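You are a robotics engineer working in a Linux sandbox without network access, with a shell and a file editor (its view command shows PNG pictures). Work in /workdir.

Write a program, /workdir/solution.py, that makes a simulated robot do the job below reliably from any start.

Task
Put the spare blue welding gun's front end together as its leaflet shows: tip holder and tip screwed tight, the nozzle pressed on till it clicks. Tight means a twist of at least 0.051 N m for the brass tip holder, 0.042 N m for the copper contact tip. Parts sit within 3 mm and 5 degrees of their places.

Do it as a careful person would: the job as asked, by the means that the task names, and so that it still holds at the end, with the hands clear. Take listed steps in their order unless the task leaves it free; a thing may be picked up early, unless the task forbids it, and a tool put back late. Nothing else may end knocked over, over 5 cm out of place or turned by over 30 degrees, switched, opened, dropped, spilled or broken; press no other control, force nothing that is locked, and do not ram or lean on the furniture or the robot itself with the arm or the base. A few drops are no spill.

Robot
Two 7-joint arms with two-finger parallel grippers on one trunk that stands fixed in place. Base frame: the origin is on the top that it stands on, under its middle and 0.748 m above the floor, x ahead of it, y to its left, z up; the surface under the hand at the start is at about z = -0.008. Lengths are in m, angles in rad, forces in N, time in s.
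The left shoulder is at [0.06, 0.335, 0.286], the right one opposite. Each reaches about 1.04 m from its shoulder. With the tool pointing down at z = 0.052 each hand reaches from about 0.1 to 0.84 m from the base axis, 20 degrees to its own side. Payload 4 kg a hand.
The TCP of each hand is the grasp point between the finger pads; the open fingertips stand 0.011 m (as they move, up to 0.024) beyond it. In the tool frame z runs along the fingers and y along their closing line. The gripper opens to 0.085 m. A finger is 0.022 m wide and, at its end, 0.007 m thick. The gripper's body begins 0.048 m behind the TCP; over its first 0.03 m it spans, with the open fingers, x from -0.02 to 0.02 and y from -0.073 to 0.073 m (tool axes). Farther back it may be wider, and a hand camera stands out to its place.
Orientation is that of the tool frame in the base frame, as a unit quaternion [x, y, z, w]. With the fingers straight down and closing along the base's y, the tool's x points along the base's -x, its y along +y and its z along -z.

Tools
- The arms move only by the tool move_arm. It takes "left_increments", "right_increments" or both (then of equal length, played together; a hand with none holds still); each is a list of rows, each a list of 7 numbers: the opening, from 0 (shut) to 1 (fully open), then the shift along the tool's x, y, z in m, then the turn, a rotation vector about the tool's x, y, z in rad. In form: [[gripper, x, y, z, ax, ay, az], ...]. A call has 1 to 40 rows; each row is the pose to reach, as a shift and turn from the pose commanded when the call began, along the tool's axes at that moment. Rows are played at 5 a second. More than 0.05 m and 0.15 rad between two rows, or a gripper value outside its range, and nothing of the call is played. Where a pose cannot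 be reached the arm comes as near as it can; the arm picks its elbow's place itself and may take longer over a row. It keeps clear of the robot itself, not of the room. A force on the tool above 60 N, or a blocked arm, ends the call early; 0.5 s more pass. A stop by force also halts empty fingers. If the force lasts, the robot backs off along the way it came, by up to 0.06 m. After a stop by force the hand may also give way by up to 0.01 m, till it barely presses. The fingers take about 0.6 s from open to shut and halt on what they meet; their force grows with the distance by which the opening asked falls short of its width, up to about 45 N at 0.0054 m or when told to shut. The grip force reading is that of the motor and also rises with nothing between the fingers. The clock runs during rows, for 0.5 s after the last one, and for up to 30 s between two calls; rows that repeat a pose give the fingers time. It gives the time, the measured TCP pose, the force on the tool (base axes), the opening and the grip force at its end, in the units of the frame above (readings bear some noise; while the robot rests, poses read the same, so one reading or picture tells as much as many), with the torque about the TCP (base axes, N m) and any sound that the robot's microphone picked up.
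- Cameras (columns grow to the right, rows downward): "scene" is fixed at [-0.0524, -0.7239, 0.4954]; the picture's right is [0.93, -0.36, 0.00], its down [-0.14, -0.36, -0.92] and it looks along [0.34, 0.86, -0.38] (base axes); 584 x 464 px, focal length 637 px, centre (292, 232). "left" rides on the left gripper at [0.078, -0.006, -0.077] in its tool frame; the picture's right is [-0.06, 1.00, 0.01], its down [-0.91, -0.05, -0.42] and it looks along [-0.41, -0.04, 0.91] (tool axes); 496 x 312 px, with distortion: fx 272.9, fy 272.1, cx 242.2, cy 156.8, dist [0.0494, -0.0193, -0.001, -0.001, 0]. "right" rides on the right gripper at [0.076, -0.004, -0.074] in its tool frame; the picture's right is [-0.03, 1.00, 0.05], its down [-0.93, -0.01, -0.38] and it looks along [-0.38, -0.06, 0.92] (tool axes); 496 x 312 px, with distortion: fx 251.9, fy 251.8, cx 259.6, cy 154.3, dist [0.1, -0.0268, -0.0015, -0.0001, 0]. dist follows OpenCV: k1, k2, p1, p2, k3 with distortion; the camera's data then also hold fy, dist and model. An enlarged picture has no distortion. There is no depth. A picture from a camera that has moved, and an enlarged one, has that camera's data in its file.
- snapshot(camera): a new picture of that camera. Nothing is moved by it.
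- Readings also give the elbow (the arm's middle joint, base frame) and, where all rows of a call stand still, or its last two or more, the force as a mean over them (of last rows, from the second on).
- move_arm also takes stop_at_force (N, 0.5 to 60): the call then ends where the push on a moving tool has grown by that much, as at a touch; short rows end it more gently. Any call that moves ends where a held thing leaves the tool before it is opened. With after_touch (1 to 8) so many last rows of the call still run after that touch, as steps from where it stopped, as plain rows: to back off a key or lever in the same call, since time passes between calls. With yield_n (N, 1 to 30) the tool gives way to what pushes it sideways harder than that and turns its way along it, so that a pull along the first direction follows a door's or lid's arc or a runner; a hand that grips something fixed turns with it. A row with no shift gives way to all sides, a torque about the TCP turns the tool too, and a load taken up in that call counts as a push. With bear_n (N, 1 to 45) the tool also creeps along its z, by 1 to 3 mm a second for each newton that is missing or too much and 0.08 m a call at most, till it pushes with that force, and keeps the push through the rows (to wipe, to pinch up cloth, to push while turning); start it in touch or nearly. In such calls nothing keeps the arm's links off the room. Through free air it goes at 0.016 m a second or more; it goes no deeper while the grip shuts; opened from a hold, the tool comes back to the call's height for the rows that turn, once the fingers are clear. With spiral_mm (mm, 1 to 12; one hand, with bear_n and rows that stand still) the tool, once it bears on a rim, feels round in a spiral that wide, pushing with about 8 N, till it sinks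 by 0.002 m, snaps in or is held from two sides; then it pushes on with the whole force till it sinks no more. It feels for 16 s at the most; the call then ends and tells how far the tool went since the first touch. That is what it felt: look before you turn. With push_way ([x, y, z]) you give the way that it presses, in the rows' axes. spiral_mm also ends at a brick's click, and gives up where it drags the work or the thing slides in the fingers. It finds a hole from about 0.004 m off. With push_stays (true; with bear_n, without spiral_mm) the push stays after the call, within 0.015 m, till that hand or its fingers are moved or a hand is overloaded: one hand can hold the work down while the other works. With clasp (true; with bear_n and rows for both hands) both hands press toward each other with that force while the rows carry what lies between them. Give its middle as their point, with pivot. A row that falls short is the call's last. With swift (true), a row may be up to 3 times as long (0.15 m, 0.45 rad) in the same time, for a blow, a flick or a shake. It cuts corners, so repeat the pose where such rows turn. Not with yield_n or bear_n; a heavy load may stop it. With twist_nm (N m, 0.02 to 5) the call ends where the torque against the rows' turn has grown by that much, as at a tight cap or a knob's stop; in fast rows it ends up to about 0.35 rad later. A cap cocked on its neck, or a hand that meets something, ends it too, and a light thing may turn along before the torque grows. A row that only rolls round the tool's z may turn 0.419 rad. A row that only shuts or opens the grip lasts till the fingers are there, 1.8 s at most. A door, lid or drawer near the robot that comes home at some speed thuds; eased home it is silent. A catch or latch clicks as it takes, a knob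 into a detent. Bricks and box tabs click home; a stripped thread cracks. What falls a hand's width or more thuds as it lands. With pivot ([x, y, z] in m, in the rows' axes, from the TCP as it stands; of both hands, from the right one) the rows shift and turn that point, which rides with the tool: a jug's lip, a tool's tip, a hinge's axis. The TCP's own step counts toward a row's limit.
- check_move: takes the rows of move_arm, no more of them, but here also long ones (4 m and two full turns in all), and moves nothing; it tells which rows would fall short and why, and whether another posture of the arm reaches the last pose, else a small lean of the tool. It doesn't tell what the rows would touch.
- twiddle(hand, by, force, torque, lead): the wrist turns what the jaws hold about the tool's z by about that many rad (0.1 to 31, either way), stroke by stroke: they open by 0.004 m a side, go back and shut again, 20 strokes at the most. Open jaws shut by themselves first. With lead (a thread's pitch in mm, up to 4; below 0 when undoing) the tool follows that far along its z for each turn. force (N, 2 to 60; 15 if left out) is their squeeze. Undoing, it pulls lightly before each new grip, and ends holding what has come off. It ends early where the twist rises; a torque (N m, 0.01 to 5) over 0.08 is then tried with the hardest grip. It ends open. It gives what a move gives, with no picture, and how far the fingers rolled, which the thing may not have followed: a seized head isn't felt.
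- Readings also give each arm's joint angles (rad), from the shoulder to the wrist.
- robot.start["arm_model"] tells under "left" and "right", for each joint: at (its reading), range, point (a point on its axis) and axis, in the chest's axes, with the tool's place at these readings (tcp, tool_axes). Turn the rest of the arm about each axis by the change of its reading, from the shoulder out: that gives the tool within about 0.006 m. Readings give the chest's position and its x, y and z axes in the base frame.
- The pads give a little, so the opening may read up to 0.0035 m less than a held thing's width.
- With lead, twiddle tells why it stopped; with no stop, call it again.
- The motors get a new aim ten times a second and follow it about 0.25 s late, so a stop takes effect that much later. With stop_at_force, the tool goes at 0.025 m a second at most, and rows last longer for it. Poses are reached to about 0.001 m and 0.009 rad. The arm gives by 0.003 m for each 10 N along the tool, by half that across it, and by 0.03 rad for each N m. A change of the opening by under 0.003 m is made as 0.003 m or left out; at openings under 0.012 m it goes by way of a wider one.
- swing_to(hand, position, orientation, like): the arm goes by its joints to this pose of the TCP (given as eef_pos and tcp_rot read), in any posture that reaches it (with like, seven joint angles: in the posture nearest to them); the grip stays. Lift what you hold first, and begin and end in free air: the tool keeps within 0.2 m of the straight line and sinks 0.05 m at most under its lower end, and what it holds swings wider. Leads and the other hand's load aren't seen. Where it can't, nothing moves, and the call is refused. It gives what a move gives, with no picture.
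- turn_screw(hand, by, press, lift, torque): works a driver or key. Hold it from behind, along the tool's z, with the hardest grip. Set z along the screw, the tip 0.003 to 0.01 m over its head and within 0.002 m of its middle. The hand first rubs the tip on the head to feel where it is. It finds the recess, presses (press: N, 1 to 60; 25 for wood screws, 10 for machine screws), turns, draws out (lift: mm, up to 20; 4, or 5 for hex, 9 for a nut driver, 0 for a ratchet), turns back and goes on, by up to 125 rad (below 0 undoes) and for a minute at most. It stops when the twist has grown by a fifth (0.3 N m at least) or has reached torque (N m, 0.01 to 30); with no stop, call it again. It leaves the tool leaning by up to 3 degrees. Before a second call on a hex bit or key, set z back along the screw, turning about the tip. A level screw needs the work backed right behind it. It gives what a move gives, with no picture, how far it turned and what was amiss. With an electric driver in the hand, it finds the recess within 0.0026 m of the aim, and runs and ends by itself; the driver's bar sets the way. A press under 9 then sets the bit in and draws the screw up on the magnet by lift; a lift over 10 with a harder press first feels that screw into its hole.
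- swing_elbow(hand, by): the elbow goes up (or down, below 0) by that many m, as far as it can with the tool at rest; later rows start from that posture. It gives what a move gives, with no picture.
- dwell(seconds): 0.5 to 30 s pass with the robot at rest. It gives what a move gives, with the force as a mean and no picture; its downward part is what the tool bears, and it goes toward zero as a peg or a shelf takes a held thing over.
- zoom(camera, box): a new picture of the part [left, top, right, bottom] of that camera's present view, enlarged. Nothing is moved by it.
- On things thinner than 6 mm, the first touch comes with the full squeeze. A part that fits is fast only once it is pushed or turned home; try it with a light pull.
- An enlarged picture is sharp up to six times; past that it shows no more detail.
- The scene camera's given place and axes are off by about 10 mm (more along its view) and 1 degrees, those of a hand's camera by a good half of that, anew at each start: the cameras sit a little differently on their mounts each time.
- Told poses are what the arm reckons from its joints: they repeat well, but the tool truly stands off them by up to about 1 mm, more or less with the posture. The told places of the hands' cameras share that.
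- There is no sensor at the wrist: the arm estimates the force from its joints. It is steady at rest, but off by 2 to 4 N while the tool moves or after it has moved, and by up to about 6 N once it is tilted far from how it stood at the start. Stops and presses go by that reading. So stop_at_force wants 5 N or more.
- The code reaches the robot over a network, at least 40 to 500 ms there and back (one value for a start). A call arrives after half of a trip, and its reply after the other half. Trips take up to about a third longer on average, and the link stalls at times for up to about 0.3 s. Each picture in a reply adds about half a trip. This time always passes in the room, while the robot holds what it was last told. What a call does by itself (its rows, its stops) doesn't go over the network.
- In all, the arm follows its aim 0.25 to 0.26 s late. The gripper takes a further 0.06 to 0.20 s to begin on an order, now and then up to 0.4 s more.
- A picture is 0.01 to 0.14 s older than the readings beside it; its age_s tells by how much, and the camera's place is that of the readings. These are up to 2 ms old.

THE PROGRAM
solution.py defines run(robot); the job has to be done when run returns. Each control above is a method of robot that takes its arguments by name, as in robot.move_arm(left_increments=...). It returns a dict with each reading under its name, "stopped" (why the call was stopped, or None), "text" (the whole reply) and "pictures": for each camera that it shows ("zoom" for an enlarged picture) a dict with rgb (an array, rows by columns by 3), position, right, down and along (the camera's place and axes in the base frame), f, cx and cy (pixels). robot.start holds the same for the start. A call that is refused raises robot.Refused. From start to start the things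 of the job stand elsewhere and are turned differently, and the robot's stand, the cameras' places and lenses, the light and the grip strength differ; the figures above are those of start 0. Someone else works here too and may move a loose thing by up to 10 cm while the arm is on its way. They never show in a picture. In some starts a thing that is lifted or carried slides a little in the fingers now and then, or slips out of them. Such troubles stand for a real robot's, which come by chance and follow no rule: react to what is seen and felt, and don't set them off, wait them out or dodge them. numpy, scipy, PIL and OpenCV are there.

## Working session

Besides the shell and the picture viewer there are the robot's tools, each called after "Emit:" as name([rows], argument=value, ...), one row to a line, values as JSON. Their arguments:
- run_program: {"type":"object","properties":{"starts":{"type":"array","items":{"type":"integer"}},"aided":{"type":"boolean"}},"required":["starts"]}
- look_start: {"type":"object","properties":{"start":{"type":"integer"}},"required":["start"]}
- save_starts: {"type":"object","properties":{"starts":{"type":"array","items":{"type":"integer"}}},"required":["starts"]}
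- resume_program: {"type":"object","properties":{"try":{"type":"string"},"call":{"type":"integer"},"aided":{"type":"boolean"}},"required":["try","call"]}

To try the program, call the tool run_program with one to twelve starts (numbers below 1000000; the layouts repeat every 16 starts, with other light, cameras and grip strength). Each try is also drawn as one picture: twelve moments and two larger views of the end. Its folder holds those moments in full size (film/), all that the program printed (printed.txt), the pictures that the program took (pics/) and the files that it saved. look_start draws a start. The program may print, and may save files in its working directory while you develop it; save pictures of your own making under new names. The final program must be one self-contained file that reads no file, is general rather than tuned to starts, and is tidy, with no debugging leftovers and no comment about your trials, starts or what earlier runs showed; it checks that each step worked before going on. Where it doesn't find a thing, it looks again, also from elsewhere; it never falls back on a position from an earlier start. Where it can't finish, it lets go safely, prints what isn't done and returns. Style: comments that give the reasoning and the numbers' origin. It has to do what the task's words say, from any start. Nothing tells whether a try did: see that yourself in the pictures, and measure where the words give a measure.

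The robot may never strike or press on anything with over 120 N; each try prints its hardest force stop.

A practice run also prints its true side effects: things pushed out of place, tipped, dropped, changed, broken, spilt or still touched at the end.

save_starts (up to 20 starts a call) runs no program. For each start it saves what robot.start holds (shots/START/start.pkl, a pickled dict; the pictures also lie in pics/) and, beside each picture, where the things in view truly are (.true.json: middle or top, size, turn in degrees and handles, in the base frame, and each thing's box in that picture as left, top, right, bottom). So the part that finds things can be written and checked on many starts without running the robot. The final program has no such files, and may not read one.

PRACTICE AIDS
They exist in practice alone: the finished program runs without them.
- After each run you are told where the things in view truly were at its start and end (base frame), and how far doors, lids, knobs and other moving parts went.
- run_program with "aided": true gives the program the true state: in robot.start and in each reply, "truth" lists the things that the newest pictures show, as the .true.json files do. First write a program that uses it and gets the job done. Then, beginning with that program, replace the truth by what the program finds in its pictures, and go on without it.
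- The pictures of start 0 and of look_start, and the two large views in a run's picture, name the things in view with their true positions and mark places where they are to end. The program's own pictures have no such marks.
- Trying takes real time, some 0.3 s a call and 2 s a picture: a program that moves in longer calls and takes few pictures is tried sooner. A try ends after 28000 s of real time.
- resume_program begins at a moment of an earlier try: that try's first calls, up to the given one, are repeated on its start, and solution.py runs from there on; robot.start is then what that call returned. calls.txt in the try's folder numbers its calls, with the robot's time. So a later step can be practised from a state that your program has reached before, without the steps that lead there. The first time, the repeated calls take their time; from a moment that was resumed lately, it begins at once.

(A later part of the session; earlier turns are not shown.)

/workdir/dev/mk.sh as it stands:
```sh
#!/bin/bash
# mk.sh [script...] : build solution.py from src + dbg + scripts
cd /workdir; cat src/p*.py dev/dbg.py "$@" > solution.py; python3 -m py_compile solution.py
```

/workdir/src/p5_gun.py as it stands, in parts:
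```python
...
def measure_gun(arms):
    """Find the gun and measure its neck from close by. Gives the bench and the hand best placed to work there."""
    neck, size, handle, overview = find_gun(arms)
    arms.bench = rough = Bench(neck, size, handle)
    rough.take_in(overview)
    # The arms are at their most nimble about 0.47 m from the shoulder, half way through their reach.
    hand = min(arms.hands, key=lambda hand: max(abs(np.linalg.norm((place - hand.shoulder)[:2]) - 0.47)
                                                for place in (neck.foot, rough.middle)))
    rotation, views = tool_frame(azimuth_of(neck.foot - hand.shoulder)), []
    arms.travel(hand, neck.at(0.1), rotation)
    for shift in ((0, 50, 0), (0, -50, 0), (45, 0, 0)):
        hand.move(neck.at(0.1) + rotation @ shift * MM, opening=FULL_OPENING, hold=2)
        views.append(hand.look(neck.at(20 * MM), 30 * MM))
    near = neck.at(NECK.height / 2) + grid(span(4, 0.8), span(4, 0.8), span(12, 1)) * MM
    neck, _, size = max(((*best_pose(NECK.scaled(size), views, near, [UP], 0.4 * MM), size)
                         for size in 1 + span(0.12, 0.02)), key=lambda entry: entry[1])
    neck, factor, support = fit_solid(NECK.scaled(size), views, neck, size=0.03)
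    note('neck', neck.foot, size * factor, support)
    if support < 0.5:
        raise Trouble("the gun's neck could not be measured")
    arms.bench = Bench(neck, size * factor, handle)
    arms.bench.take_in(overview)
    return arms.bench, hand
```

```bash
cd /workdir && cat src/p8_job.py dev/dbg.py dev/off.py tmp/t10.py tmp/sv.py
```

```text
# ---------------------------------------------------------------- the job

SQUEEZE = 4 * MM       # the opening asked falls short of a part by this much: a grip of some 35 N
TOUCH = 10.0           # N; a guarded move ends at this force, well over the 4 N that the estimate is off by
LEEWAY = 1.8 * MM      # a part this near its seat counts as home; the task allows 3 mm


class Job:
    """Takes the parts one by one from the bench to the gun."""

    def __init__(self, arms):
        self.arms = arms
        self.bench, self.main = measure_gun(arms)
        self.plumb = tool_frame(azimuth_of(self.bench.neck.foot - self.main.shoulder))
        self.pick_rotation = self.plumb
        # One wide look for tall things all round, then three closer ones for the parts.
        self.bench.take_in(look_down(arms, self.bench.neck.foot * [1, 1, 0] + [0.05, 0, 0], 0.25))
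        for ahead in (0.02, -0.14, 0.18):
            scan(arms, self.bench.middle + [ahead, 0, 0])

    def fit(self, part):
        """Get one part onto the gun and home, starting over from wherever it is after each mishap."""
        last_seen, on_neck = None, False
        for _ in range(10):
            try:
                if on_neck and self.drive_home(part):
                    break
                on_neck = False
                if part not in self.bench.places:
                    self.search(part, last_seen)
                hand, direct = self.pick_up(part)
                if not direct:
                    self.set_down(hand, regrip=True)
                    continue
                on_neck, last_seen = True, self.bench.neck.foot
                self.put_on_neck(hand, part)
                if self.drive_home(part):
                    break
                on_neck = False
                raise Trouble('it did not stay on the neck')
            except Trouble as trouble:
                print(f'{part.name}: {trouble}')
                note('TROUBLE', part.name, trouble)
                last_seen = trouble.place if isinstance(trouble, Lost) else last_seen
                self.let_go()
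        else:
            raise Trouble(f'the {part.name} could not be fitted')
        self.bench.loose.remove(part)
        self.bench.stack = stacked(self.bench.stack, part, part.seat)

    def let_go(self):
        for hand in self.arms.hands:
            if hand.load:
                self.set_down(hand)

    # -- looking

    def search(self, part, last_seen):
        """Look for a part where it was last seen, then all round the gun, from other sides than before."""
        bench = self.bench
        spots = [bench.middle + [ahead, aside, 0] for aside in (0, 0.3, -0.3) for ahead in (0.04, -0.12, 0.2)]
        if last_seen is not None:
            spots = [last_seen, *sorted(spots, key=lambda spot: np.linalg.norm(spot - last_seen))]
        self.searches = getattr(self, 'searches', 0) + 1
        for spot in spots:
            scan(self.arms, spot + 0.025 * heading(2.4 * self.searches), 0.3 * np.sin(2.4 * self.searches), afresh=True)
            if part in bench.places:
                return
        raise Trouble('it is nowhere to be seen')

    def views_round(self, hand, target, reach):
        """Pictures of a target from where the hand is and from up to two places beside, for depth. It comes back."""
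        home, rotation = hand.aim
        space, boxes = self.arms.space(hand), bulk(hand, hand.width, hand.load)
        wanted, views = min(space.room(boxes, home, rotation), 1), []
        for shift in np.array([(-30, 40, 0), (-30, -40, 0), (0, 40, -10), (0, -40, -10), (-45, 0, -10), (25, 0, -25)]):
            place = home + rotation @ shift * MM
            way = np.vstack([np.linspace(hand.aim[0], place, 5), np.linspace(place, home, 4)])
            if (len(views) < 2 and hand.posture(place, rotation, 0.03) is not None
                    and all(space.room(boxes, point, rotation) >= 0.9 * wanted for point in way)):
                hand.move(place, hold=2)
                views.append(hand.look(target, reach))
        hand.move(home, hold=2)
        return [hand.look(target, reach), *views]

    def measure_part(self, hand, part):
        """Measure a loose part closely, with the arm in the posture in which it is about to take it."""
        bench, solid, pose = self.bench, part.solid, self.bench.places[part]
        middle = pose.at(solid.height / 2)
        views = self.views_round(hand, middle, 28 * MM + solid.height / 4)
        found, score = refine(solid, views, pose, grid(span(5, 1), span(5, 1), span(6, 1.5)) * MM, 0.15)
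        note('measure', part.name, score, (found.at(solid.height / 2) - middle) * 1e3, found.axis, truth_gap(part, found))
        if score < 0.2:
            del bench.places[part]
            raise Lost('it is no longer where it was seen', middle)
        upright = found.axis[2] > 0.9999
        bench.places[part] = fit_solid(solid, views, found, tilt=1e-6 if upright else 0.02, size=0.005)[0]
        if bench.board and abs(bench.board.outside(middle)) < 35 * MM:
            bench.board = bench.board.fitted(views)[0]
        if abs(bench.plate.outside(middle)) < 35 * MM:
            bench.plate = bench.plate.fitted(views)[0]
        note('fitted', truth_gap(part, bench.places[part]))

    @staticmethod
    def measure_hold(hand):
        """See whether the held part has slid or swivelled between the pads, and keep how it sits now."""
        part, held = hand.load
        solid, (position, rotation) = part.solid, hand.pose
        pose = held.carried_by(position, rotation)
        middle = pose.at(solid.height / 2)
        view = hand.look(middle, 16 * MM + solid.height / 2)
        before = best_pose(solid, [view], middle + grid(span(0.4, 0.2), span(0.4, 0.2), [0]) * MM @ rotation.T,
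                           [pose.axis], 0.2 * MM)[1]
        shifts = grid(span(3, 0.5), [0], np.arange(-6, 14, 0.5)) * MM @ rotation.T
        axes = turn(span(0.3, 0.05)[:, None] * rotation[:, 1]) @ pose.axis
        moved, score = best_pose(solid, [view], middle + shifts, axes, 0.2 * MM)
        note('hold', part.name, before, score, (moved.at(solid.height / 2) - middle) @ rotation * 1e3, angle_between(moved.axis, pose.axis))
        if score > 1.25 * before + 0.03:
            # One view tells little about the distance, so a plain slide downward is preferred where it fits.
            slid, plain = best_pose(solid, [view], middle - np.arange(-6, 14, 0.2)[:, None] * MM * UP, [pose.axis], 0.2 * MM)
            note('slid', plain, (slid.foot - pose.foot) * 1e3)
            hand.load = part, (slid if plain > 0.8 * score else moved).seen_from(position, rotation)

    def measure_neck(self, hand):
        """The neck's pose as this arm, in its present posture, reckons it."""
        bench, stack = self.bench, self.bench.stack
        views = self.views_round(hand, bench.neck.at(stack.height * 0.55), 15 * MM + 0.3 * stack.height)
        found, score = refine(stack, views, bench.neck, grid(span(4, 1), span(4, 1), span(3, 1)) * MM, 0)
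        if score < 0.15:
            raise Trouble('the neck does not look as it should')
        # The rings lie loose, up to a millimetre off centre, so only what stands out over them counts.
        rings = [part.seat + part.solid.height for part in bench.mistaken if part.reversible and part not in bench.loose]
        neck, _, support = fit_solid(stack, views, found, above=max(rings, default=-1.0) + 0.5 * MM)
        note('neck', score, support, (found.foot - bench.neck.foot) * 1e3, (neck.foot - bench.neck.foot) * 1e3)
        return neck

    def height_on_neck(self, part):
        """Look at a part on the neck from above. Gives its pose and how far over its seat it is, or None if it's not there."""
        bench, solid, hand = self.bench, part.solid, self.main
        highest = bench.stack.height + solid.height
        self.arms.travel(hand, bench.neck.at(max(highest, part.seat + solid.height + 30 * MM) + 36 * MM), self.plumb)
        hand.move(opening=FULL_OPENING * 0.6)
        middle = bench.neck.at(part.seat + solid.height / 2)
        views = self.views_round(hand, middle + UP * 5 * MM, 25 * MM + solid.height / 4)
        rises = np.arange(-3, (bench.stack.height - part.seat) / MM + 1)
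        pose, score = refine(solid, views, Pose(middle - UP * solid.height / 2, UP), grid(span(1, 1), span(1, 1), rises) * MM, 0)
        colour = np.mean([sample(likeness(part, view), view.project(solid.wall(pose))) for view in views])
        excess = (pose.foot - bench.neck.foot)[2] - part.seat
        note('on neck', part.name, score, colour, 'excess', excess * 1e3, (pose.foot - bench.neck.foot)[:2] * 1e3, truth_gap(part, pose))
        return (pose, excess) if score > 0.15 else None

    # -- handling

    def pick_up(self, part):
        """Grip a loose part and lift it. Gives the hand, and whether that grip serves at the neck."""
        arms, bench = self.arms, self.bench
        grasp = plan_grasp(arms, part, bench.places[part], [self.main, arms.other(self.main)])
        for _ in range(3):
            if grasp is None:
                raise Lost('there is no room for the fingers round it', bench.places.pop(part).foot)
            hand, rotation = grasp.hand, grasp.rotation
            arms.travel(hand, grasp.hover(part, bench.places[part]), rotation, opening=grasp.opening)
            self.measure_part(hand, part)
            grasp = plan_grasp(arms, part, bench.places[part], [hand, arms.other(hand)], settled=rotation)
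            if grasp and grasp.hand is hand and np.linalg.norm(turn_vector(rotation.T @ grasp.rotation)) < 0.3:
                break
        else:
            raise Lost('no grip bears a closer look', bench.places.pop(part).foot)
        pose = bench.places.pop(part)
        hover = grasp.hover(part, pose)
        hand.move(hover, grasp.rotation, opening=grasp.opening)
        stopped = hand.move(grasp.position, step=5 * MM, hold=2, stop_at_force=TOUCH)['stopped']
        if stopped or np.linalg.norm(hand.pose[0] - grasp.position) > 2 * MM:
            hand.move(hover, grasp.rotation)
            raise Lost('something is in the way of the fingers', pose.foot)
        held = pose.seen_from(*hand.pose)
        hand.move(opening=grasp.width - SQUEEZE, hold=5)
        if abs(hand.width - grasp.width + 0.8 * MM) > 1.8 * MM:
            hand.move(opening=grasp.opening, hold=4)
            hand.move(hover)
            raise Lost('the fingers did not close on it', pose.foot)
        if pose.axis @ grasp.axis < 0:
            held = Pose(held.at(part.solid.height), -held.axis)
        # The pads have centred it between them and turned it flat against them.
        axis = unit(held.axis * ([0, 1, 0] if abs(held.axis[1]) > 0.7 else [1, 0, 1]))
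        hand.load = part, Pose(held.at(part.solid.height / 2) * [1, 0, 1] - axis * part.solid.height / 2, axis)
        self.pick_rotation = grasp.rotation
        hand.move(grasp.position + UP * LIFT, step=6 * MM)
        return hand, grasp.direct

    def set_down(self, hand, regrip=False):
        """Put the held part on bare bench the way it was found; with regrip, where a grip for the neck can be had."""
        part, held = hand.load
        hands = [self.main, self.arms.other(self.main)]
        for position, rotation in free_places(self.arms, hand, self.pick_rotation):
            grasp = regrip and plan_grasp(self.arms, part, held.carried_by(position, rotation), hands)
            if not regrip or grasp and grasp.direct:
                break
        else:
            raise Trouble('there is no free place to set it down')
        self.arms.travel(hand, position + UP * 25 * MM, rotation)
        self.lower(hand, position - UP * 1 * MM)
        self.bench.places[part] = held.carried_by(position, rotation)
        self.release(hand, part.solid.height + 15 * MM)

    @staticmethod
    def lower(hand, position):
        """Go down to a place or to a touch. Tells whether it got there."""
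        return not hand.move(position, step=4 * MM, hold=2, stop_at_force=TOUCH)['stopped']

    @staticmethod
    def release(hand, rise):
        hand.load = None
        hand.move(opening=hand.width + 2.5 * CLEARANCE, hold=5)
        hand.move(hand.aim[0] + UP * rise, step=10 * MM)

    def put_on_neck(self, hand, part):
        """Thread the held part onto the neck as far as it goes by itself, and let go."""
        arms, bench = self.arms, self.bench
        for attempt in range(3):
            azimuth = plan_mounting(arms, hand, part, hand.load[1])[1]
            if azimuth is None:
                raise Trouble('it has swivelled too far in the fingers')
            rotation = tool_frame(azimuth, upright_lean(hand.load[1].axis))
            arms.travel(hand, viewing_place(bench, rotation, bulk(hand, hand.width, hand.load)), rotation)
            neck = self.measure_neck(hand)
            self.measure_hold(hand)
            held = hand.load[1]
            rotation = tool_frame(azimuth, upright_lean(held.axis))
            base = neck.foot - rotation @ held.foot
            goal = release_height(part, held)
            gate = base + UP * (bench.stack.height + 12 * MM)
            if hand.aim[0][2] < gate[2]:
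                hand.move([*hand.aim[0][:2], gate[2]], rotation, hold=0)
            hand.move(gate, rotation, step=15 * MM, hold=2)
            if not self.lower(hand, base + UP * (goal - 0.5 * MM)) and attempt:
                hand.move(bear_n=TOUCH, spiral_mm=2.5, push_way=(-UP @ rotation).tolist(), hold=3)
            short = (hand.pose[0] - base)[2] - goal
            note('lowered', part.name, 'short', short * 1e3, truth_gap(part, held.carried_by(*hand.pose)))
            # The nozzle is long enough to be guided well before it is all the way down.
            if short < 1.5 * MM or short + goal < bench.stack.height - 35 * MM:
                self.release(hand, bench.stack.height + part.solid.height - goal - pad_reach(held))
                return
            hand.move(gate, rotation, step=6 * MM)
        raise Trouble('it does not go onto the neck')

    def drive_home(self, part):
        """Screw or press a part that rests on the neck till it is seen to be home. False if it isn't there."""
        fastened = not part.proud
        for _ in range(4):
            seen = self.height_on_neck(part)
            if seen is None:
                return False
            pose, excess = seen
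            if fastened and excess < LEEWAY:
                return True
            depth = max(part.keep + 3 * MM, part.flank[1] - 20 * MM, 3 * MM)
            hand, width = self.main, 2 * part.solid.radius_at(np.mean(part.flank))
            hand.move(pose.at(part.solid.height + 36 * MM), opening=width + 2 * CLEARANCE, hold=4)
            if not self.lower(hand, pose.at(depth + fingertip(width))):
                raise Trouble('the fingers do not get round it on the neck')
            fastened = self.screw(part) if part.pitch else self.press(part, width, excess)
            self.release(hand, part.solid.height + excess)
        raise Trouble('it does not go home')

    def screw(self, part):
        """Turn the part between the fingers till the twist says that it is tight."""
        hand = self.main
        for _ in range(3):
            reply = hand.link.call('twiddle', hand=hand.name, by=31, lead=part.pitch, torque=part.torque)
            hand.aim, hand.opening = hand.pose, hand.width
            if reply['stopped']:
                return 'twist' in reply['stopped'] or 'too hard' in reply['stopped']
        return False

    def press(self, part, width, excess):
        """Push the part down: a ring that hangs lightly, the nozzle harder and harder till it clicks."""
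        hand = self.main
        hand.move(opening=width - 1.5 * SQUEEZE, hold=5)
        for force in (20, 32, 44) if part.proud else (TOUCH,):
            if hand.move(bear_n=force, hold=12).get('heard'):
                return True
        return not part.proud


def run(robot):
    arms, job = Arms(robot), None
    try:
        job = Job(arms)
        for part in list(job.bench.loose):
            job.fit(part)
            print(f'{part.name}: in place')
    except Trouble as trouble:
        left = job.bench.loose if job else KIT
        print(f'Stopped: {trouble}. Not done: {", ".join(part.name for part in left)}.')
    for hand in list(arms.at_work):
        arms.withdraw(hand)

# ---- dev only
import pickle, sys, time
np.set_printoptions(suppress=True,linewidth=170,precision=4)
TRUTH={}; NPIC=[0]; LOG=open('log.txt','w')
def note(*a):
    print('  #',*[round(float(x),4) if isinstance(x,(float,np.floating)) else x for x in a],file=LOG,flush=True)
_look=Hand.look
def _look2(self,target,reach):
    v=_look(self,target,reach); NPIC[0]+=1; v.n=NPIC[0]
    pickle.dump(dict(rgb=v.rgb,f=v.f,cx=v.centre[0]+.5,cy=v.centre[1]+.5,position=v.position,rotation=v.rotation,grey=v.grey,tool=self.pose,width=self.width,hand=self.name,told=self.told_mount,mount=self.mount,target=target,truth=dict(TRUTH),who=sys._getframe(1).f_code.co_name),open(f'v{v.n:03d}.pkl','wb'))
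    return v
Hand.look=_look2
class Spy:
    def __init__(s,r): s.r=r; s.start=r.start; s.Refused=r.Refused; s.n=0; s.note(r.start)
    def note(s,o):
        for t in o.get('truth') or []:
            TRUTH[t['name'].split()[-1]]=dict(t,n=s.n); TRUTH[t['name']+str(np.round(t['centre'][:2],2))]=t
    def __getattr__(s,k):
        def f(**kw):
            s.n+=1
            try: o=getattr(s.r,k)(**kw)
            except s.r.Refused as e: print(s.n,k,'REFUSED',e,file=LOG,flush=True); raise
            s.note(o)
            h=kw.get('hand') or kw.get('camera') or ('left' if 'left_increments' in kw else 'right')
            fr=sys._getframe(1); who=[]
            while fr and len(who)<2:
                if fr.f_code.co_name not in('call','move','swing','look','_look2'): who.append(fr.f_code.co_name)
                fr=fr.f_back
            who='<'.join(who)
            x={a:b for a,b in kw.items() if a not in('left_increments','right_increments','hand','camera','like','orientation','position','box','push_way')}
            extra={a:b for a,b in o.items() if not a.startswith(('left_','right_','chest','stopped')) and a not in('text','truth','pictures','time') and b is not None and 'joints allow' not in a}
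            if 'time' in o: print(s.n,o['time'],k[:5],h[0],who,x or '',[round(c*1e3,1) for c in o[h+'_eef_pos']],'F',o[h+'_force'],'w',round(o[h+'_width']*1e3,1),(o['stopped'] or '')[:75],str(extra or '')[:200],file=LOG,flush=True)
            else: print(s.n,k,h[0],who,'v%d'%(NPIC[0]+1) if k=='zoom' else o['text'][:150],file=LOG,flush=True)
            return o
        return f

def truth_gap(part,pose):
    t=TRUTH.get(part.name.split()[-1])
    return '' if t is None else f"gap {((pose.at(part.solid.height/2)-t['centre'])*1e3).round(1)} tilt {t['tilt']}"
_run=run
def run(robot):
    t0=time.process_time()
    try: _run(Spy(robot))
    finally: print('cpu',round(time.process_time()-t0),'pics',NPIC[0])
_pg=plan_grasp; NPG=[0]
def plan_grasp(arms,part,pose,hands,settled=None):
    B=arms.bench; NPG[0]+=1; sl=lambda s: s and (s.top,s.azimuth,s.half); parts=list(B.mistaken)
    pickle.dump(dict(neck=B.neck.foot,scale=B.scale,back=B.backward,places={parts.index(p):(q.foot,q.axis) for p,q in B.places.items()},board=sl(B.board),plate=sl(B.plate),clutter=B.clutter,seen=B.seen,
        stack=(B.stack.outer,B.stack.bore),part=parts.index(part),pose=(pose.foot,pose.axis),hands=[h.name for h in hands],mounts={h.name:h.mount for h in hands},settled=settled),open(f'g{NPG[0]:02d}.pkl','wb'))
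    t=time.process_time(); g=_pg(arms,part,pose,hands,settled); note('plan',NPG[0],g is not None,time.process_time()-t); return g
import glob,pickle,time,sys
for f in sorted(glob.glob('/workdir/src/p*.py')): exec(compile(open(f).read(),f,'exec'))
np.set_printoptions(suppress=True,linewidth=170,precision=4)
VERB=[False]
def note(*a):
    if VERB[0]: print('  #',*[round(float(x),4) if isinstance(x,(float,np.floating)) else x for x in a])
def load(f):
    d=pickle.load(open(f,'rb')); v=View(d,d['position'],d['rotation'],d.get('grey',np.ones(3)*50)); v.tool=d['tool']; v.width=d['width']; v.d=d; return v
def overlay(view,P=None,sc=2,gamma=0.7,col=(0,255,255),im=None):
    if im is None: im=cv2.resize((255*(view.rgb/255.)**gamma).astype('u1'),None,fx=sc,fy=sc,interpolation=cv2.INTER_CUBIC)
    if P is not None:
        for (u,v),c in zip((view.project(P)+.5)*sc,np.broadcast_to(col,(len(P),3))):
            if 0<=u<im.shape[1] and 0<=v<im.shape[0]: im[int(v),int(u)]=c
    return im
def mosaic(ims,cols,name='tmp/a.png'):
    h=max(i.shape[0] for i in ims);w=max(i.shape[1] for i in ims)
    M=np.zeros((h*-(-len(ims)//cols),w*cols,3),'u1')
    for k,i in enumerate(ims): M[k//cols*h:k//cols*h+i.shape[0],k%cols*w:k%cols*w+i.shape[1]]=i
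    cv2.imwrite(name,M[...,::-1])
def views_of(run):
    A=[load(f) for f in sorted(glob.glob(f'/workdir/runs/{run}/v*.pkl'))]
    if run.startswith('019'):
        import os
        cache=f'/workdir/runs/{run}/mounts.pkl'
        if not os.path.exists(cache):
            M={}
            for h in('left','right'):
                C=[v for v in A if v.d['who']=='calibrate' and v.d['hand']==h]; M[h]=fit_mount({v:v.width for v in C},C[0].d['told'])[0]
            pickle.dump(M,open(cache,'wb'))
        M=pickle.load(open(cache,'rb'))
        for v in A:
            e,a=v.d['mount']; Rt=v.d['rotation']@a.T; pt=v.d['position']-Rt@e; e,a=v.d['mount']=M[v.d['hand']]; v.position,v.rotation=pt+Rt@e,Rt@a
    return A
KS={0:.988,1:1.022,2:.99,3:1.06,4:.986,5:1.012,6:.982,7:1.048,8:.971,9:.972,10:.928,11:1.037,12:1.075,13:1.075,14:.98,15:1.045}
LV={0:-8,1:-7.4,2:0,3:-7.4,4:-2.2,5:-8.6,6:-8,7:-5.4,8:-3,9:-4.4,10:-5,11:-9.3,12:0,13:-3,14:-5.3,15:-1}
def truth_gap(*a): return ''
class Fake:
    start=pickle.load(open('/workdir/shots/0/start.pkl','rb')); Refused=Exception
def state(f):
    d=pickle.load(open(f,'rb')); A=Arms(Fake); B=A.bench=Bench(Pose(d['neck'],UP),d['scale'],d['neck']+d['back']); parts=list(B.loose)
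    B.places={parts[k]:Pose(*v) for k,v in d['places'].items()}; B.board=d['board'] and Slab(*d['board']); B.plate=Slab(*d['plate']); B.clutter=d['clutter']; B.seen=d['seen']; B.stack=Solid(*d['stack'],1.0)
    H={h.name:h for h in A.hands}
    for n,m in d['mounts'].items(): H[n].mount=m
    return A,parts[d['part']],Pose(*d['pose']),[H[n] for n in d['hands']],d['settled']
exec(open('tmp/sv.py').read()); VERB[0]=True
for run in sys.argv[1:]:
    A,B,tiles,T,hands=full(run); print(run); B.seen=np.vstack([B.seen,grid(np.arange(.1,.5,.02),B.neck.foot[1]+span(.38,.02),[B.level])])
    for part in list(B.loose):
        t=time.time(); g=plan_grasp(A,part,B.places[part],hands)
        if g is None or time.time()-t>12: print('  !!',part.name,g is not None,round(time.time()-t))
        B.stack=stacked(B.stack,part,part.seat); del B.places[part]
        if part.name=='diffuser': break
exec(open('dev/off.py').read())
W='shield insulator spring holder diffuser tip nozzle'.split()
def bench_of(run):
    A=views_of(run)
    if run.startswith('019'):
        V=[v for v in A if v.d['who']=='run']; f0=V[0].d['target']-UP*.02
        c=[(*best_pose(NECK.scaled(k),V,f0+UP*.0245+grid(span(3,1),span(3,1),span(12,1))*MM,[UP],.5*MM),k) for k in np.arange(.9,1.11,.025)]
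        p,sc,k0=max(c,key=lambda e:e[1]); p,k,sup=fit_solid(NECK.scaled(k0),V,p,size=.03)
        hv=A[A.index(V[0])-4]; h=min(blue_patches(hv),key=lambda q:np.linalg.norm(q[0]-p.foot))[0]
        return Bench(p,k*k0,h),[A[-24:][i:i+4] for i in range(0,24,4)],A[-1].d['truth']
    foot,k,back=pickle.load(open(f'runs/{run}/bench.pkl','rb'))
    if run.startswith('020'): k/=.993
    L=[v for v in A if v.d['who']=='look_down'][4:16]
    return Bench(Pose(foot,UP),k,foot+back),[L[i:i+4] for i in range(0,len(L),4)],L[-1].d['truth']
def full(run):
    import os
    B,tiles,T=bench_of(run); A=Arms(Fake); A.bench=B; f=f'runs/{run}/full.pkl'
    if not os.path.exists(f):
        for V in tiles: B.take_in(V)
        b=find_board(tiles[0],B)[0]; P=[]
        for w,part in zip(W,B.loose):
            F=[f for V in tiles for f in sightings(part,V,B) if np.linalg.norm(f[1].at(part.solid.height/2)-T[w]['centre'])<.008]; p=max(F,key=lambda f:f[0])[1]; P.append((p.foot,p.axis))
        pickle.dump((B.clutter,B.seen,(b.top,b.azimuth,b.half),P),open(f,'wb'))
    B.clutter,B.seen,b,P=pickle.load(open(f,'rb')); B.board=Slab(*b); B.places={part:Pose(*p) for part,p in zip(B.loose,P)}
    hands=sorted(A.hands,key=lambda hand: max(abs(np.linalg.norm((place - hand.shoulder)[:2]) - 0.47) for place in (B.neck.foot, B.middle)))
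    return A,B,tiles,T,hands
def show_obst(B,v,sc=2):
    im=overlay(v,sc=sc); P=B.strays()
    col=cv2.applyColorMap((np.sqrt(np.clip((P[:,2]-B.floor_under(P,.004))/.1,0,1))*255).astype('u1')[:,None],cv2.COLORMAP_JET)[:,0,::-1]
    for (u,w),c in zip((v.project(P)+.5)*sc,col): cv2.circle(im,(int(u),int(w)),2,c.tolist(),-1)
    overlay(v,B.board.rim()[0],sc=sc,im=im,col=(255,255,255)); overlay(v,B.plate.rim()[0],sc=sc,im=im,col=(255,0,255))
    for part,pose in B.places.items(): overlay(v,part.solid.placed_outline(pose,v.position)[0],sc=sc,im=im)
    return im
```

```bash
cd /workdir && sed -i 's/    if support < 0.5:\n        raise/XX/' src/p5_gun.py && python3 - <<'E'
s=open('src/p5_gun.py').read()
s=s.replace("if support < 0.5:","if support < 0.35:")
open('src/p5_gun.py','w').write(s)
E
dev/mk.sh && echo ok
```

```text
ok
```

Emit:
run_program(starts=[50], aided=true)

```text
start 50: the program ran to its end; ended at 988 s after 422 calls; force stops 0; side effects: none; picture: runs/023_start50/film.png
truly, at the start (base frame, m): black heat shield middle [0.417, -0.163, 0.007], turned 166.0 degrees; red insulator middle [0.337, 0.017, 0.006], turned -5.0 degrees; nozzle spring middle [0.34, -0.189, 0.007], turned 25.0 degrees; white gas diffuser middle [0.209, -0.182, 0.01], turned 33.0 degrees; brass tip holder middle [0.316, -0.123, 0.028], turned -4.0 degrees; copper contact tip middle [0.319, -0.154, 0.022], turned -85.0 degrees; gas nozzle middle [0.364, -0.101, 0.054], turned -5.0 degrees; welding gun leaflet middle [0.558, 0.124, 0.122], turned -84.0 degrees; long steel rib middle [0.346, -0.342, 0.03], turned -90.0 degrees; long steel rib middle [0.38, -0.342, 0.03], turned -90.0 degrees; long steel rib middle [0.312, -0.341, 0.03], turned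 -90.0 degrees; long steel rib middle [0.279, -0.341, 0.03], turned -90.0 degrees; long rib comb middle [0.329, -0.341, 0.012], turned -90.0 degrees; black leg insert middle [0.467, -0.291, 0.01], turned -72.0 degrees; black leg insert middle [0.446, -0.365, 0.01], turned -85.0 degrees; black leg insert middle [0.463, -0.214, 0.01], turned -97.0 degrees
truly, at the end (base frame, m): black heat shield middle [0.279, 0.028, 0.121], turned 114.0 degrees; red insulator middle [0.28, 0.028, 0.134], turned -41.0 degrees; nozzle spring middle [0.279, 0.028, 0.146], turned 46.0 degrees; white gas diffuser middle [0.28, 0.028, 0.168], turned 44.0 degrees; copper contact tip middle [0.279, 0.028, 0.19], turned 62.0 degrees; gas nozzle middle [0.28, 0.027, 0.168], turned -11.0 degrees; slotted steel plate middle [0.312, -0.638, 0.003], turned -82.0 degrees
heat shield: the fingers did not close on it
heat shield: in place
insulator: in place
spring: there is no room for the fingers round it
spring: there is no room for the fingers round it
spring: in place
tip holder: in place
diffuser: in place
contact tip: in place
nozzle: in place
cpu 146 pics 149
```

View /workdir/runs/023_start50/film.png

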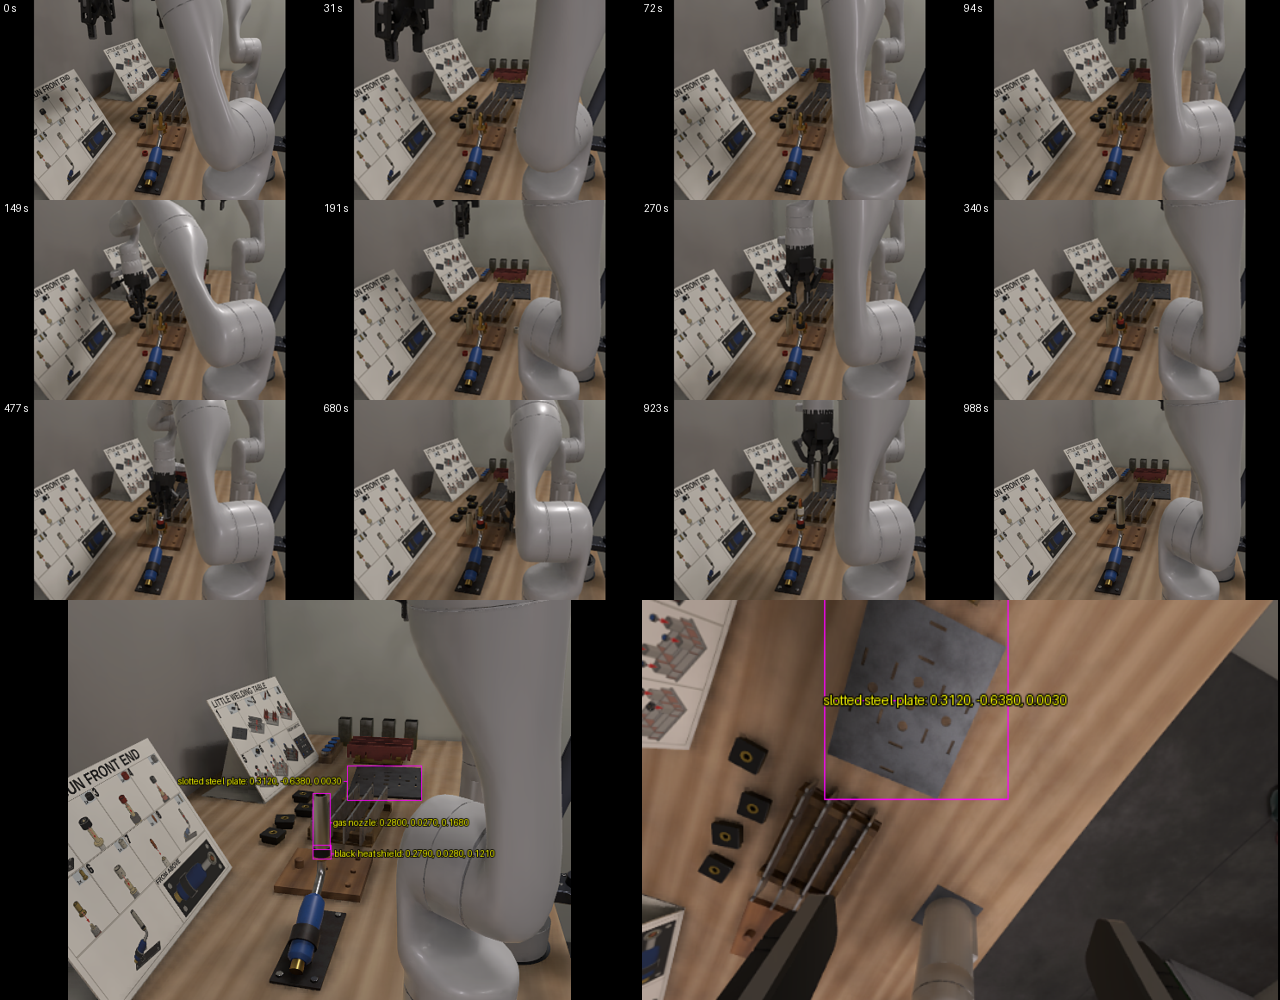

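```bash
cd /workdir; grep -v "zoom\|views_round\|look_down" runs/023_start50/log.txt | cut -c1-210 | sed -n 20,140p
```

```text
  # confirm contact tip 0.2746 0.5316 0.8549 [ 0.3187 -0.1535  0.0215] [0. 0. 1.] gap [-0.3  0.5 -0.5] tilt 0
  # confirm nozzle 0.3962 0.5532 0.8955 [ 0.3643 -0.0997  0.0556] [0. 0. 1.] gap [0.3 1.3 1.6] tilt 0
  # confirm spring 0.3616 0.5242 0.857 [ 0.3395 -0.1883  0.0055] [0. 0. 1.] gap [-0.5  0.7 -1.5] tilt 0
69 110.7 swing l travel<withdraw  [235.0, 673.2, 420.3] F [-0.4, -0.5, 1.0] w 85.2  
  # grasp heat shield left cost 0.8387 room 0.947 az 0.0 lean -0.1396 mid [-0.  0. 21.] True
  # plan 1 True 4.7819
79 133.2 swing r travel<withdraw  [237.0, -666.5, 420.2] F [2.4, -0.8, 0.6] w 84.8  
80 135.2 move_ l travel<pick_up  [235.2, 672.9, 420.4] F [-0.5, -0.5, 0.9] w 34.8  
81 141.0 swing l travel<pick_up  [426.8, -161.5, 318.7] F [-0.9, 0.9, 0.3] w 34.8  
82 143.9 move_ l travel<pick_up  [426.6, -161.3, 78.0] F [-1.4, 0.5, 1.0] w 34.8  
  # measure heat shield 0.4956 [ 0. -1.  0.] [0. 0. 1.] gap [-0.   0.5  0.9] tilt 0
  # fitted gap [0.5 0.4 1.3] tilt 0
  # grasp heat shield left cost 0.8284 room 1.0852 az -0.0927 lean -0.1396 mid [-0.  0. 21.] True
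  # plan 2 True 2.8225
89 153.5 move_ l pick_up<fit  [427.0, -163.5, 78.7] F [-0.8, 1.1, 0.3] w 34.8  
90 156.8 move_ l pick_up<fit {'stop_at_force': 10.0} [420.2, -162.4, 28.9] F [1.0, -1.4, 1.7] w 34.8  
91 158.9 move_ l pick_up<fit  [420.3, -162.4, 28.9] F [0.8, -1.5, 1.7] w 22.8  
92 160.8 move_ l pick_up<fit  [420.2, -162.4, 28.9] F [0.9, -1.5, 1.8] w 34.8  
93 162.2 move_ l pick_up<fit  [427.3, -163.2, 79.0] F [-0.4, -1.5, -0.1] w 34.8  
  # TROUBLE heat shield the fingers did not close on it
94 165.0 move_ l travel<withdraw  [426.9, -163.9, 318.7] F [0.7, 0.0, -0.1] w 34.8  
95 170.8 swing l travel<withdraw  [235.2, 673.0, 420.0] F [-1.2, -1.1, 0.5] w 34.8  
  # confirm heat shield 0.6138 0.7155 0.9998 [ 0.416  -0.2145  0.0067] [0. 0. 1.] gap [-1.  -0.5 -0.3] tilt 0
  # confirm insulator 0.5895 0.8166 0.9702 [0.3382 0.0179 0.0069] [0. 0. 1.] gap [1.2 0.9 0.9] tilt 0
  # confirm tip holder 0.3331 0.2751 0.8131 [ 0.4616 -0.2157  0.0111] [0. 0. 1.] gap [145.6 -92.7 -16.9] tilt 0
  # confirm tip holder 0.2564 0.492 0.7795 [ 0.3153 -0.1219  0.0276] [0. 0. 1.] gap [-0.7  1.1 -0.4] tilt 0
  # confirm contact tip 0.3361 0.6353 0.8302 [ 0.3189 -0.1533  0.0251] [0. 0. 1.] gap [-0.1  0.7  3.1] tilt 0
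  # confirm nozzle 0.423 0.5151 0.8059 [ 0.3643 -0.1005  0.0538] [0. 0. 1.] gap [ 0.3  0.5 -0.2] tilt 0
  # confirm spring 0.2338 0.5226 0.956 [ 0.3368 -0.1891  0.0016] [0. 0. 1.] gap [-3.2 -0.1 -5.4] tilt 0
  # grasp heat shield left cost 0.9603 room 0.9699 az 0.0 lean -0.1396 mid [ 2.  0. 22.] True
  # plan 3 True 5.2676
112 203.2 swing r travel<withdraw  [237.3, -666.6, 420.3] F [0.5, 0.7, 0.5] w 84.8  
113 204.7 move_ l travel<pick_up  [235.0, 673.1, 419.9] F [-1.2, -1.1, 0.8] w 34.8  
114 211.5 swing l travel<pick_up  [423.7, -214.8, 258.0] F [-1.0, 1.1, 1.3] w 34.8  
115 214.1 move_ l travel<pick_up  [424.0, -214.8, 78.4] F [-3.3, 1.7, 0.4] w 34.8  
  # measure heat shield 0.5272 [2.  0.6 1.5] [0. 0. 1.] gap [1.  0.1 1.2] tilt 0
  # fitted gap [1.3 0.2 1.6] tilt 0
  # grasp heat shield left cost 0.8023 room 0.9323 az -0.13 lean -0.1396 mid [ 2. -0. 20.] True
  # plan 4 True 2.9205
122 224.1 move_ l pick_up<fit  [426.2, -214.3, 77.5] F [-2.6, 0.5, 0.9] w 34.8  
123 227.2 move_ l pick_up<fit {'stop_at_force': 10.0} [419.2, -213.9, 28.6] F [-1.6, 0.4, 0.2] w 34.8  
124 229.3 move_ l pick_up<fit  [419.4, -213.8, 29.3] F [-1.9, 0.5, 0.2] w 26.0  
125 231.0 move_ l pick_up<fit  [419.3, -213.9, 51.0] F [-2.0, 3.0, 0.4] w 26.0  
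126 232.2 move_ l travel<put_on_neck  [419.3, -214.1, 80.8] F [-0.3, -0.7, 2.0] w 26.0  
127 235.6 swing l travel<put_on_neck  [282.8, 23.1, 223.8] F [0.3, -0.8, -0.9] w 26.0  
  # neck 0.5949 0.6705 [-0. -0.  0.] [ 0.1275 -0.1034  0.4139]
  # hold heat shield 0.3663 0.4694 [-1.  0.  2.] 0.0
135 243.5 move_ l put_on_neck<fit  [279.9, 27.9, 202.8] F [0.8, -0.3, 0.1] w 26.0  
136 247.8 move_ l lower<put_on_neck {'stop_at_force': 10.0} [280.0, 27.5, 143.3] F [-1.7, -0.8, 3.1] w 26.0  
  # lowered heat shield short 1.0982 gap [ 0.6 -0.8  2.3] tilt 0
137 249.9 move_ l release<put_on_neck  [280.0, 27.5, 141.9] F [-1.6, -1.4, -0.1] w 36.4  
138 252.1 move_ l release<put_on_neck  [279.8, 27.6, 202.6] F [-0.5, 1.4, -3.1] w 36.4  
139 253.5 swing l travel<height_on_neck  [279.4, 28.6, 213.2] F [-2.3, 1.2, 0.0] w 36.4  
140 254.8 move_ l height_on_neck<drive_home  [279.6, 28.6, 213.0] F [-2.0, 0.8, -0.6] w 51.2  
  # on neck heat shield 0.2714 0.7309 excess 0.6 [-0. -0.] gap [ 0.5 -0.5  1.3] tilt 0
  # grasp insulator left cost 1.0828 room 0.8566 az -0.5236 lean -0.3142 mid [ 8.  0. 21.] True
  # plan 5 True 7.0722
147 269.8 move_ l travel<pick_up  [279.5, 28.3, 213.5] F [1.1, 0.7, 0.4] w 27.2  
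148 271.8 swing l travel<pick_up  [351.1, 11.2, 166.8] F [-1.9, 0.1, -0.2] w 27.2  
149 273.5 move_ l travel<pick_up  [350.5, 11.2, 76.4] F [-0.7, -1.2, -0.1] w 27.2  
  # measure insulator 0.7277 [-0.2 -0.4  0.3] [0. 0. 1.] gap [1.  0.5 1.2] tilt 0
  # fitted gap [0.8 0.5 1. ] tilt 0
  # grasp insulator left cost 1.0683 room 0.8852 az -0.4127 lean -0.3142 mid [ 8.  0. 21.] True
  # plan 6 True 4.8419
156 285.6 move_ l pick_up<fit  [350.5, 11.9, 76.6] F [-0.5, 0.7, 1.9] w 27.2  
157 288.7 move_ l pick_up<fit {'stop_at_force': 10.0} [336.5, 18.3, 29.5] F [0.3, 0.4, 1.6] w 27.2  
158 290.8 move_ l pick_up<fit  [336.6, 18.2, 29.6] F [0.3, 0.4, 1.6] w 18.8  
159 292.4 move_ l pick_up<fit  [336.6, 18.3, 51.5] F [0.4, 1.8, -0.7] w 18.8  
160 294.2 move_ l travel<put_on_neck  [336.8, 18.2, 171.9] F [-1.3, 1.6, -1.4] w 18.8  
161 296.1 swing l travel<put_on_neck  [290.0, 9.1, 222.1] F [-1.5, 0.0, 0.0] w 18.8  
  # neck 0.5195 0.7243 [-0. -0.  0.] [ 0.1878 -0.5912  0.3259]
  # hold insulator 0.4228 0.4349 [ 0.  -0.   0.5] 0.0
169 303.8 move_ l put_on_neck<fit  [279.3, 29.4, 204.5] F [-2.5, -3.1, 1.1] w 18.8  
170 307.3 move_ l lower<put_on_neck {'stop_at_force': 10.0} [279.1, 29.5, 157.3] F [-1.0, 2.3, 1.9] w 18.8  
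  # lowered insulator short -0.156 gap [-0.1  0.2  0.8] tilt 0
171 309.4 move_ l release<put_on_neck  [279.1, 29.4, 156.3] F [-1.0, 2.3, 0.9] w 28.8  
172 311.2 move_ l release<put_on_neck  [278.6, 29.5, 201.4] F [-1.3, -1.2, -0.4] w 28.8  
173 313.2 swing l travel<height_on_neck  [279.4, 28.8, 211.4] F [-1.5, 0.7, -0.3] w 28.8  
174 314.4 move_ l height_on_neck<drive_home  [279.5, 28.7, 211.5] F [-1.6, 0.8, -0.5] w 50.8  
  # on neck insulator 0.3311 0.7157 excess 0.6 [ 0.4 -0.4] gap [-0.1  0.1  1.2] tilt 0
  # plan 7 False 12.0806
  # TROUBLE spring there is no room for the fingers round it
181 334.3 move_ l travel<withdraw  [278.9, 28.7, 301.5] F [-1.1, 0.0, 0.2] w 50.8  
182 340.3 swing l travel<withdraw  [234.8, 673.3, 420.3] F [-0.8, 0.1, -0.4] w 50.8  
  # confirm tip holder 0.3249 0.6022 0.8413 [ 0.3158 -0.121   0.0254] [0. 0. 1.] gap [-0.2  2.  -2.6] tilt 0
  # confirm contact tip 0.4667 0.581 0.9498 [ 0.319  -0.1536  0.0233] [0. 0. 1.] gap [-0.   0.4  1.3] tilt 0
  # confirm nozzle 0.3464 0.5521 0.764 [ 0.365  -0.1005  0.0544] [0. 0. 1.] gap [1.  0.5 0.4] tilt 0
  # confirm spring 0.3226 0.6906 0.9994 [ 0.3663 -0.2518  0.0237] [0.0347 0.9994 0.    ] gap [ 26.3 -62.8  16.7] tilt 0
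  # plan 8 False 11.7451
  # TROUBLE spring there is no room for the fingers round it
  # confirm tip holder 0.4063 0.2865 0.8352 [ 0.4619 -0.2142  0.014 ] [0. 0. 1.] gap [145.9 -91.2 -14. ] tilt 0
  # confirm tip holder 0.3482 0.2333 0.8491 [ 0.4662 -0.2921  0.0138] [0. 0. 1.] gap [ 150.2 -169.1  -14.2] tilt 0
  # confirm tip holder 0.3327 0.5713 0.7356 [ 0.3157 -0.1216  0.0269] [0. 0. 1.] gap [-0.3  1.4 -1.1] tilt 0
  # confirm contact tip 0.452 0.6495 0.9081 [ 0.3186 -0.1535  0.0227] [0. 0. 1.] gap [-0.4  0.5  0.7] tilt 0
  # confirm nozzle 0.4053 0.5947 0.7493 [ 0.3648 -0.1005  0.0538] [0. 0. 1.] gap [ 0.8  0.5 -0.2] tilt 0
  # confirm spring 0.276 0.5337 0.8226 [ 0.3382 -0.1887  0.0077] [ 0.2472 -0.0499  0.9677] gap [-1.8  0.3  0.7] tilt 0
  # grasp spring left cost 1.5344 room 0.6406 az -1.5082 lean 0.1396 mid [-4. -0. 20.] True
  # plan 9 True 10.6505
211 404.8 swing r travel<withdraw  [237.2, -667.3, 420.3] F [1.1, -1.3, 1.2] w 84.8  
212 406.8 move_ l travel<pick_up  [235.1, 673.2, 420.1] F [-0.7, 0.0, -0.3] w 28.8  
213 413.0 swing l travel<pick_up  [337.8, -183.0, 317.4] F [-1.9, -1.1, -0.3] w 28.8  
214 415.9 move_ l travel<pick_up  [337.1, -183.4, 76.8] F [-0.1, 0.4, 0.9] w 28.8  
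  # measure spring 0.3805 [ 1.6  0.  -1.5] [0. 0. 1.] gap [-0.2  0.3 -0.8] tilt 0
  # fitted gap [-0.   0.2  0.4] tilt 0
  # grasp spring left cost 1.0428 room 0.6272 az -1.4561 lean 0.1396 mid [-4. -0. 20.] True
  # plan 10 True 5.9336
221 428.9 move_ l pick_up<fit  [339.5, -183.5, 77.4] F [-3.2, 1.0, 0.7] w 25.6  
222 432.0 move_ l pick_up<fit {'stop_at_force': 10.0} [340.2, -189.1, 27.3] F [-1.5, 1.0, 1.7] w 25.6  
223 434.1 move_ l pick_up<fit  [340.4, -189.9, 28.0] F [-1.4, 0.6, 1.1] w 16.8  
224 435.8 move_ l pick_up<fit  [340.5, -190.2, 49.7] F [-3.2, 0.6, 0.8] w 16.8  
225 436.9 move_ l travel<put_on_neck  [340.6, -189.9, 80.7] F [-2.4, 0.3, 1.4] w 16.8  
226 439.5 swing l travel<put_on_neck  [270.1, 45.6, 222.4] F [-0.9, -1.9, 1.2] w 16.8  
  # neck 0.5592 0.573 [-0.  -0.   0.6] [ 0.1167 -0.0837  0.8873]
  # hold spring 0.3026 0.4417 [-3.   0.   5.5] 0.25
  # slid 0.3479 [ 0.   0.  -6.4]
234 447.8 move_ l put_on_neck<fit  [283.8, 21.0, 207.3] F [-1.6, 0.9, 1.5] w 16.8  
235 450.7 move_ l lower<put_on_neck {'stop_at_force': 10.0} [283.3, 21.7, 173.8] F [-1.5, 3.2, 8.1] w 16.8  
  # lowered spring short 1.3043 gap [-1.1  2.4 -5.5] tilt 14
236 453.2 move_ l release<put_on_neck  [283.2, 21.7, 173.7] F [-0.1, 0.3, 2.7] w 27.2  
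237 454.9 move_ l release<put_on_neck  [283.7, 20.8, 202.3] F [0.7, -0.2, 0.8] w 27.2  
238 456.1 swing l travel<height_on_neck  [279.9, 29.0, 220.3] F [-1.2, -1.6, 0.2] w 27.2  
```

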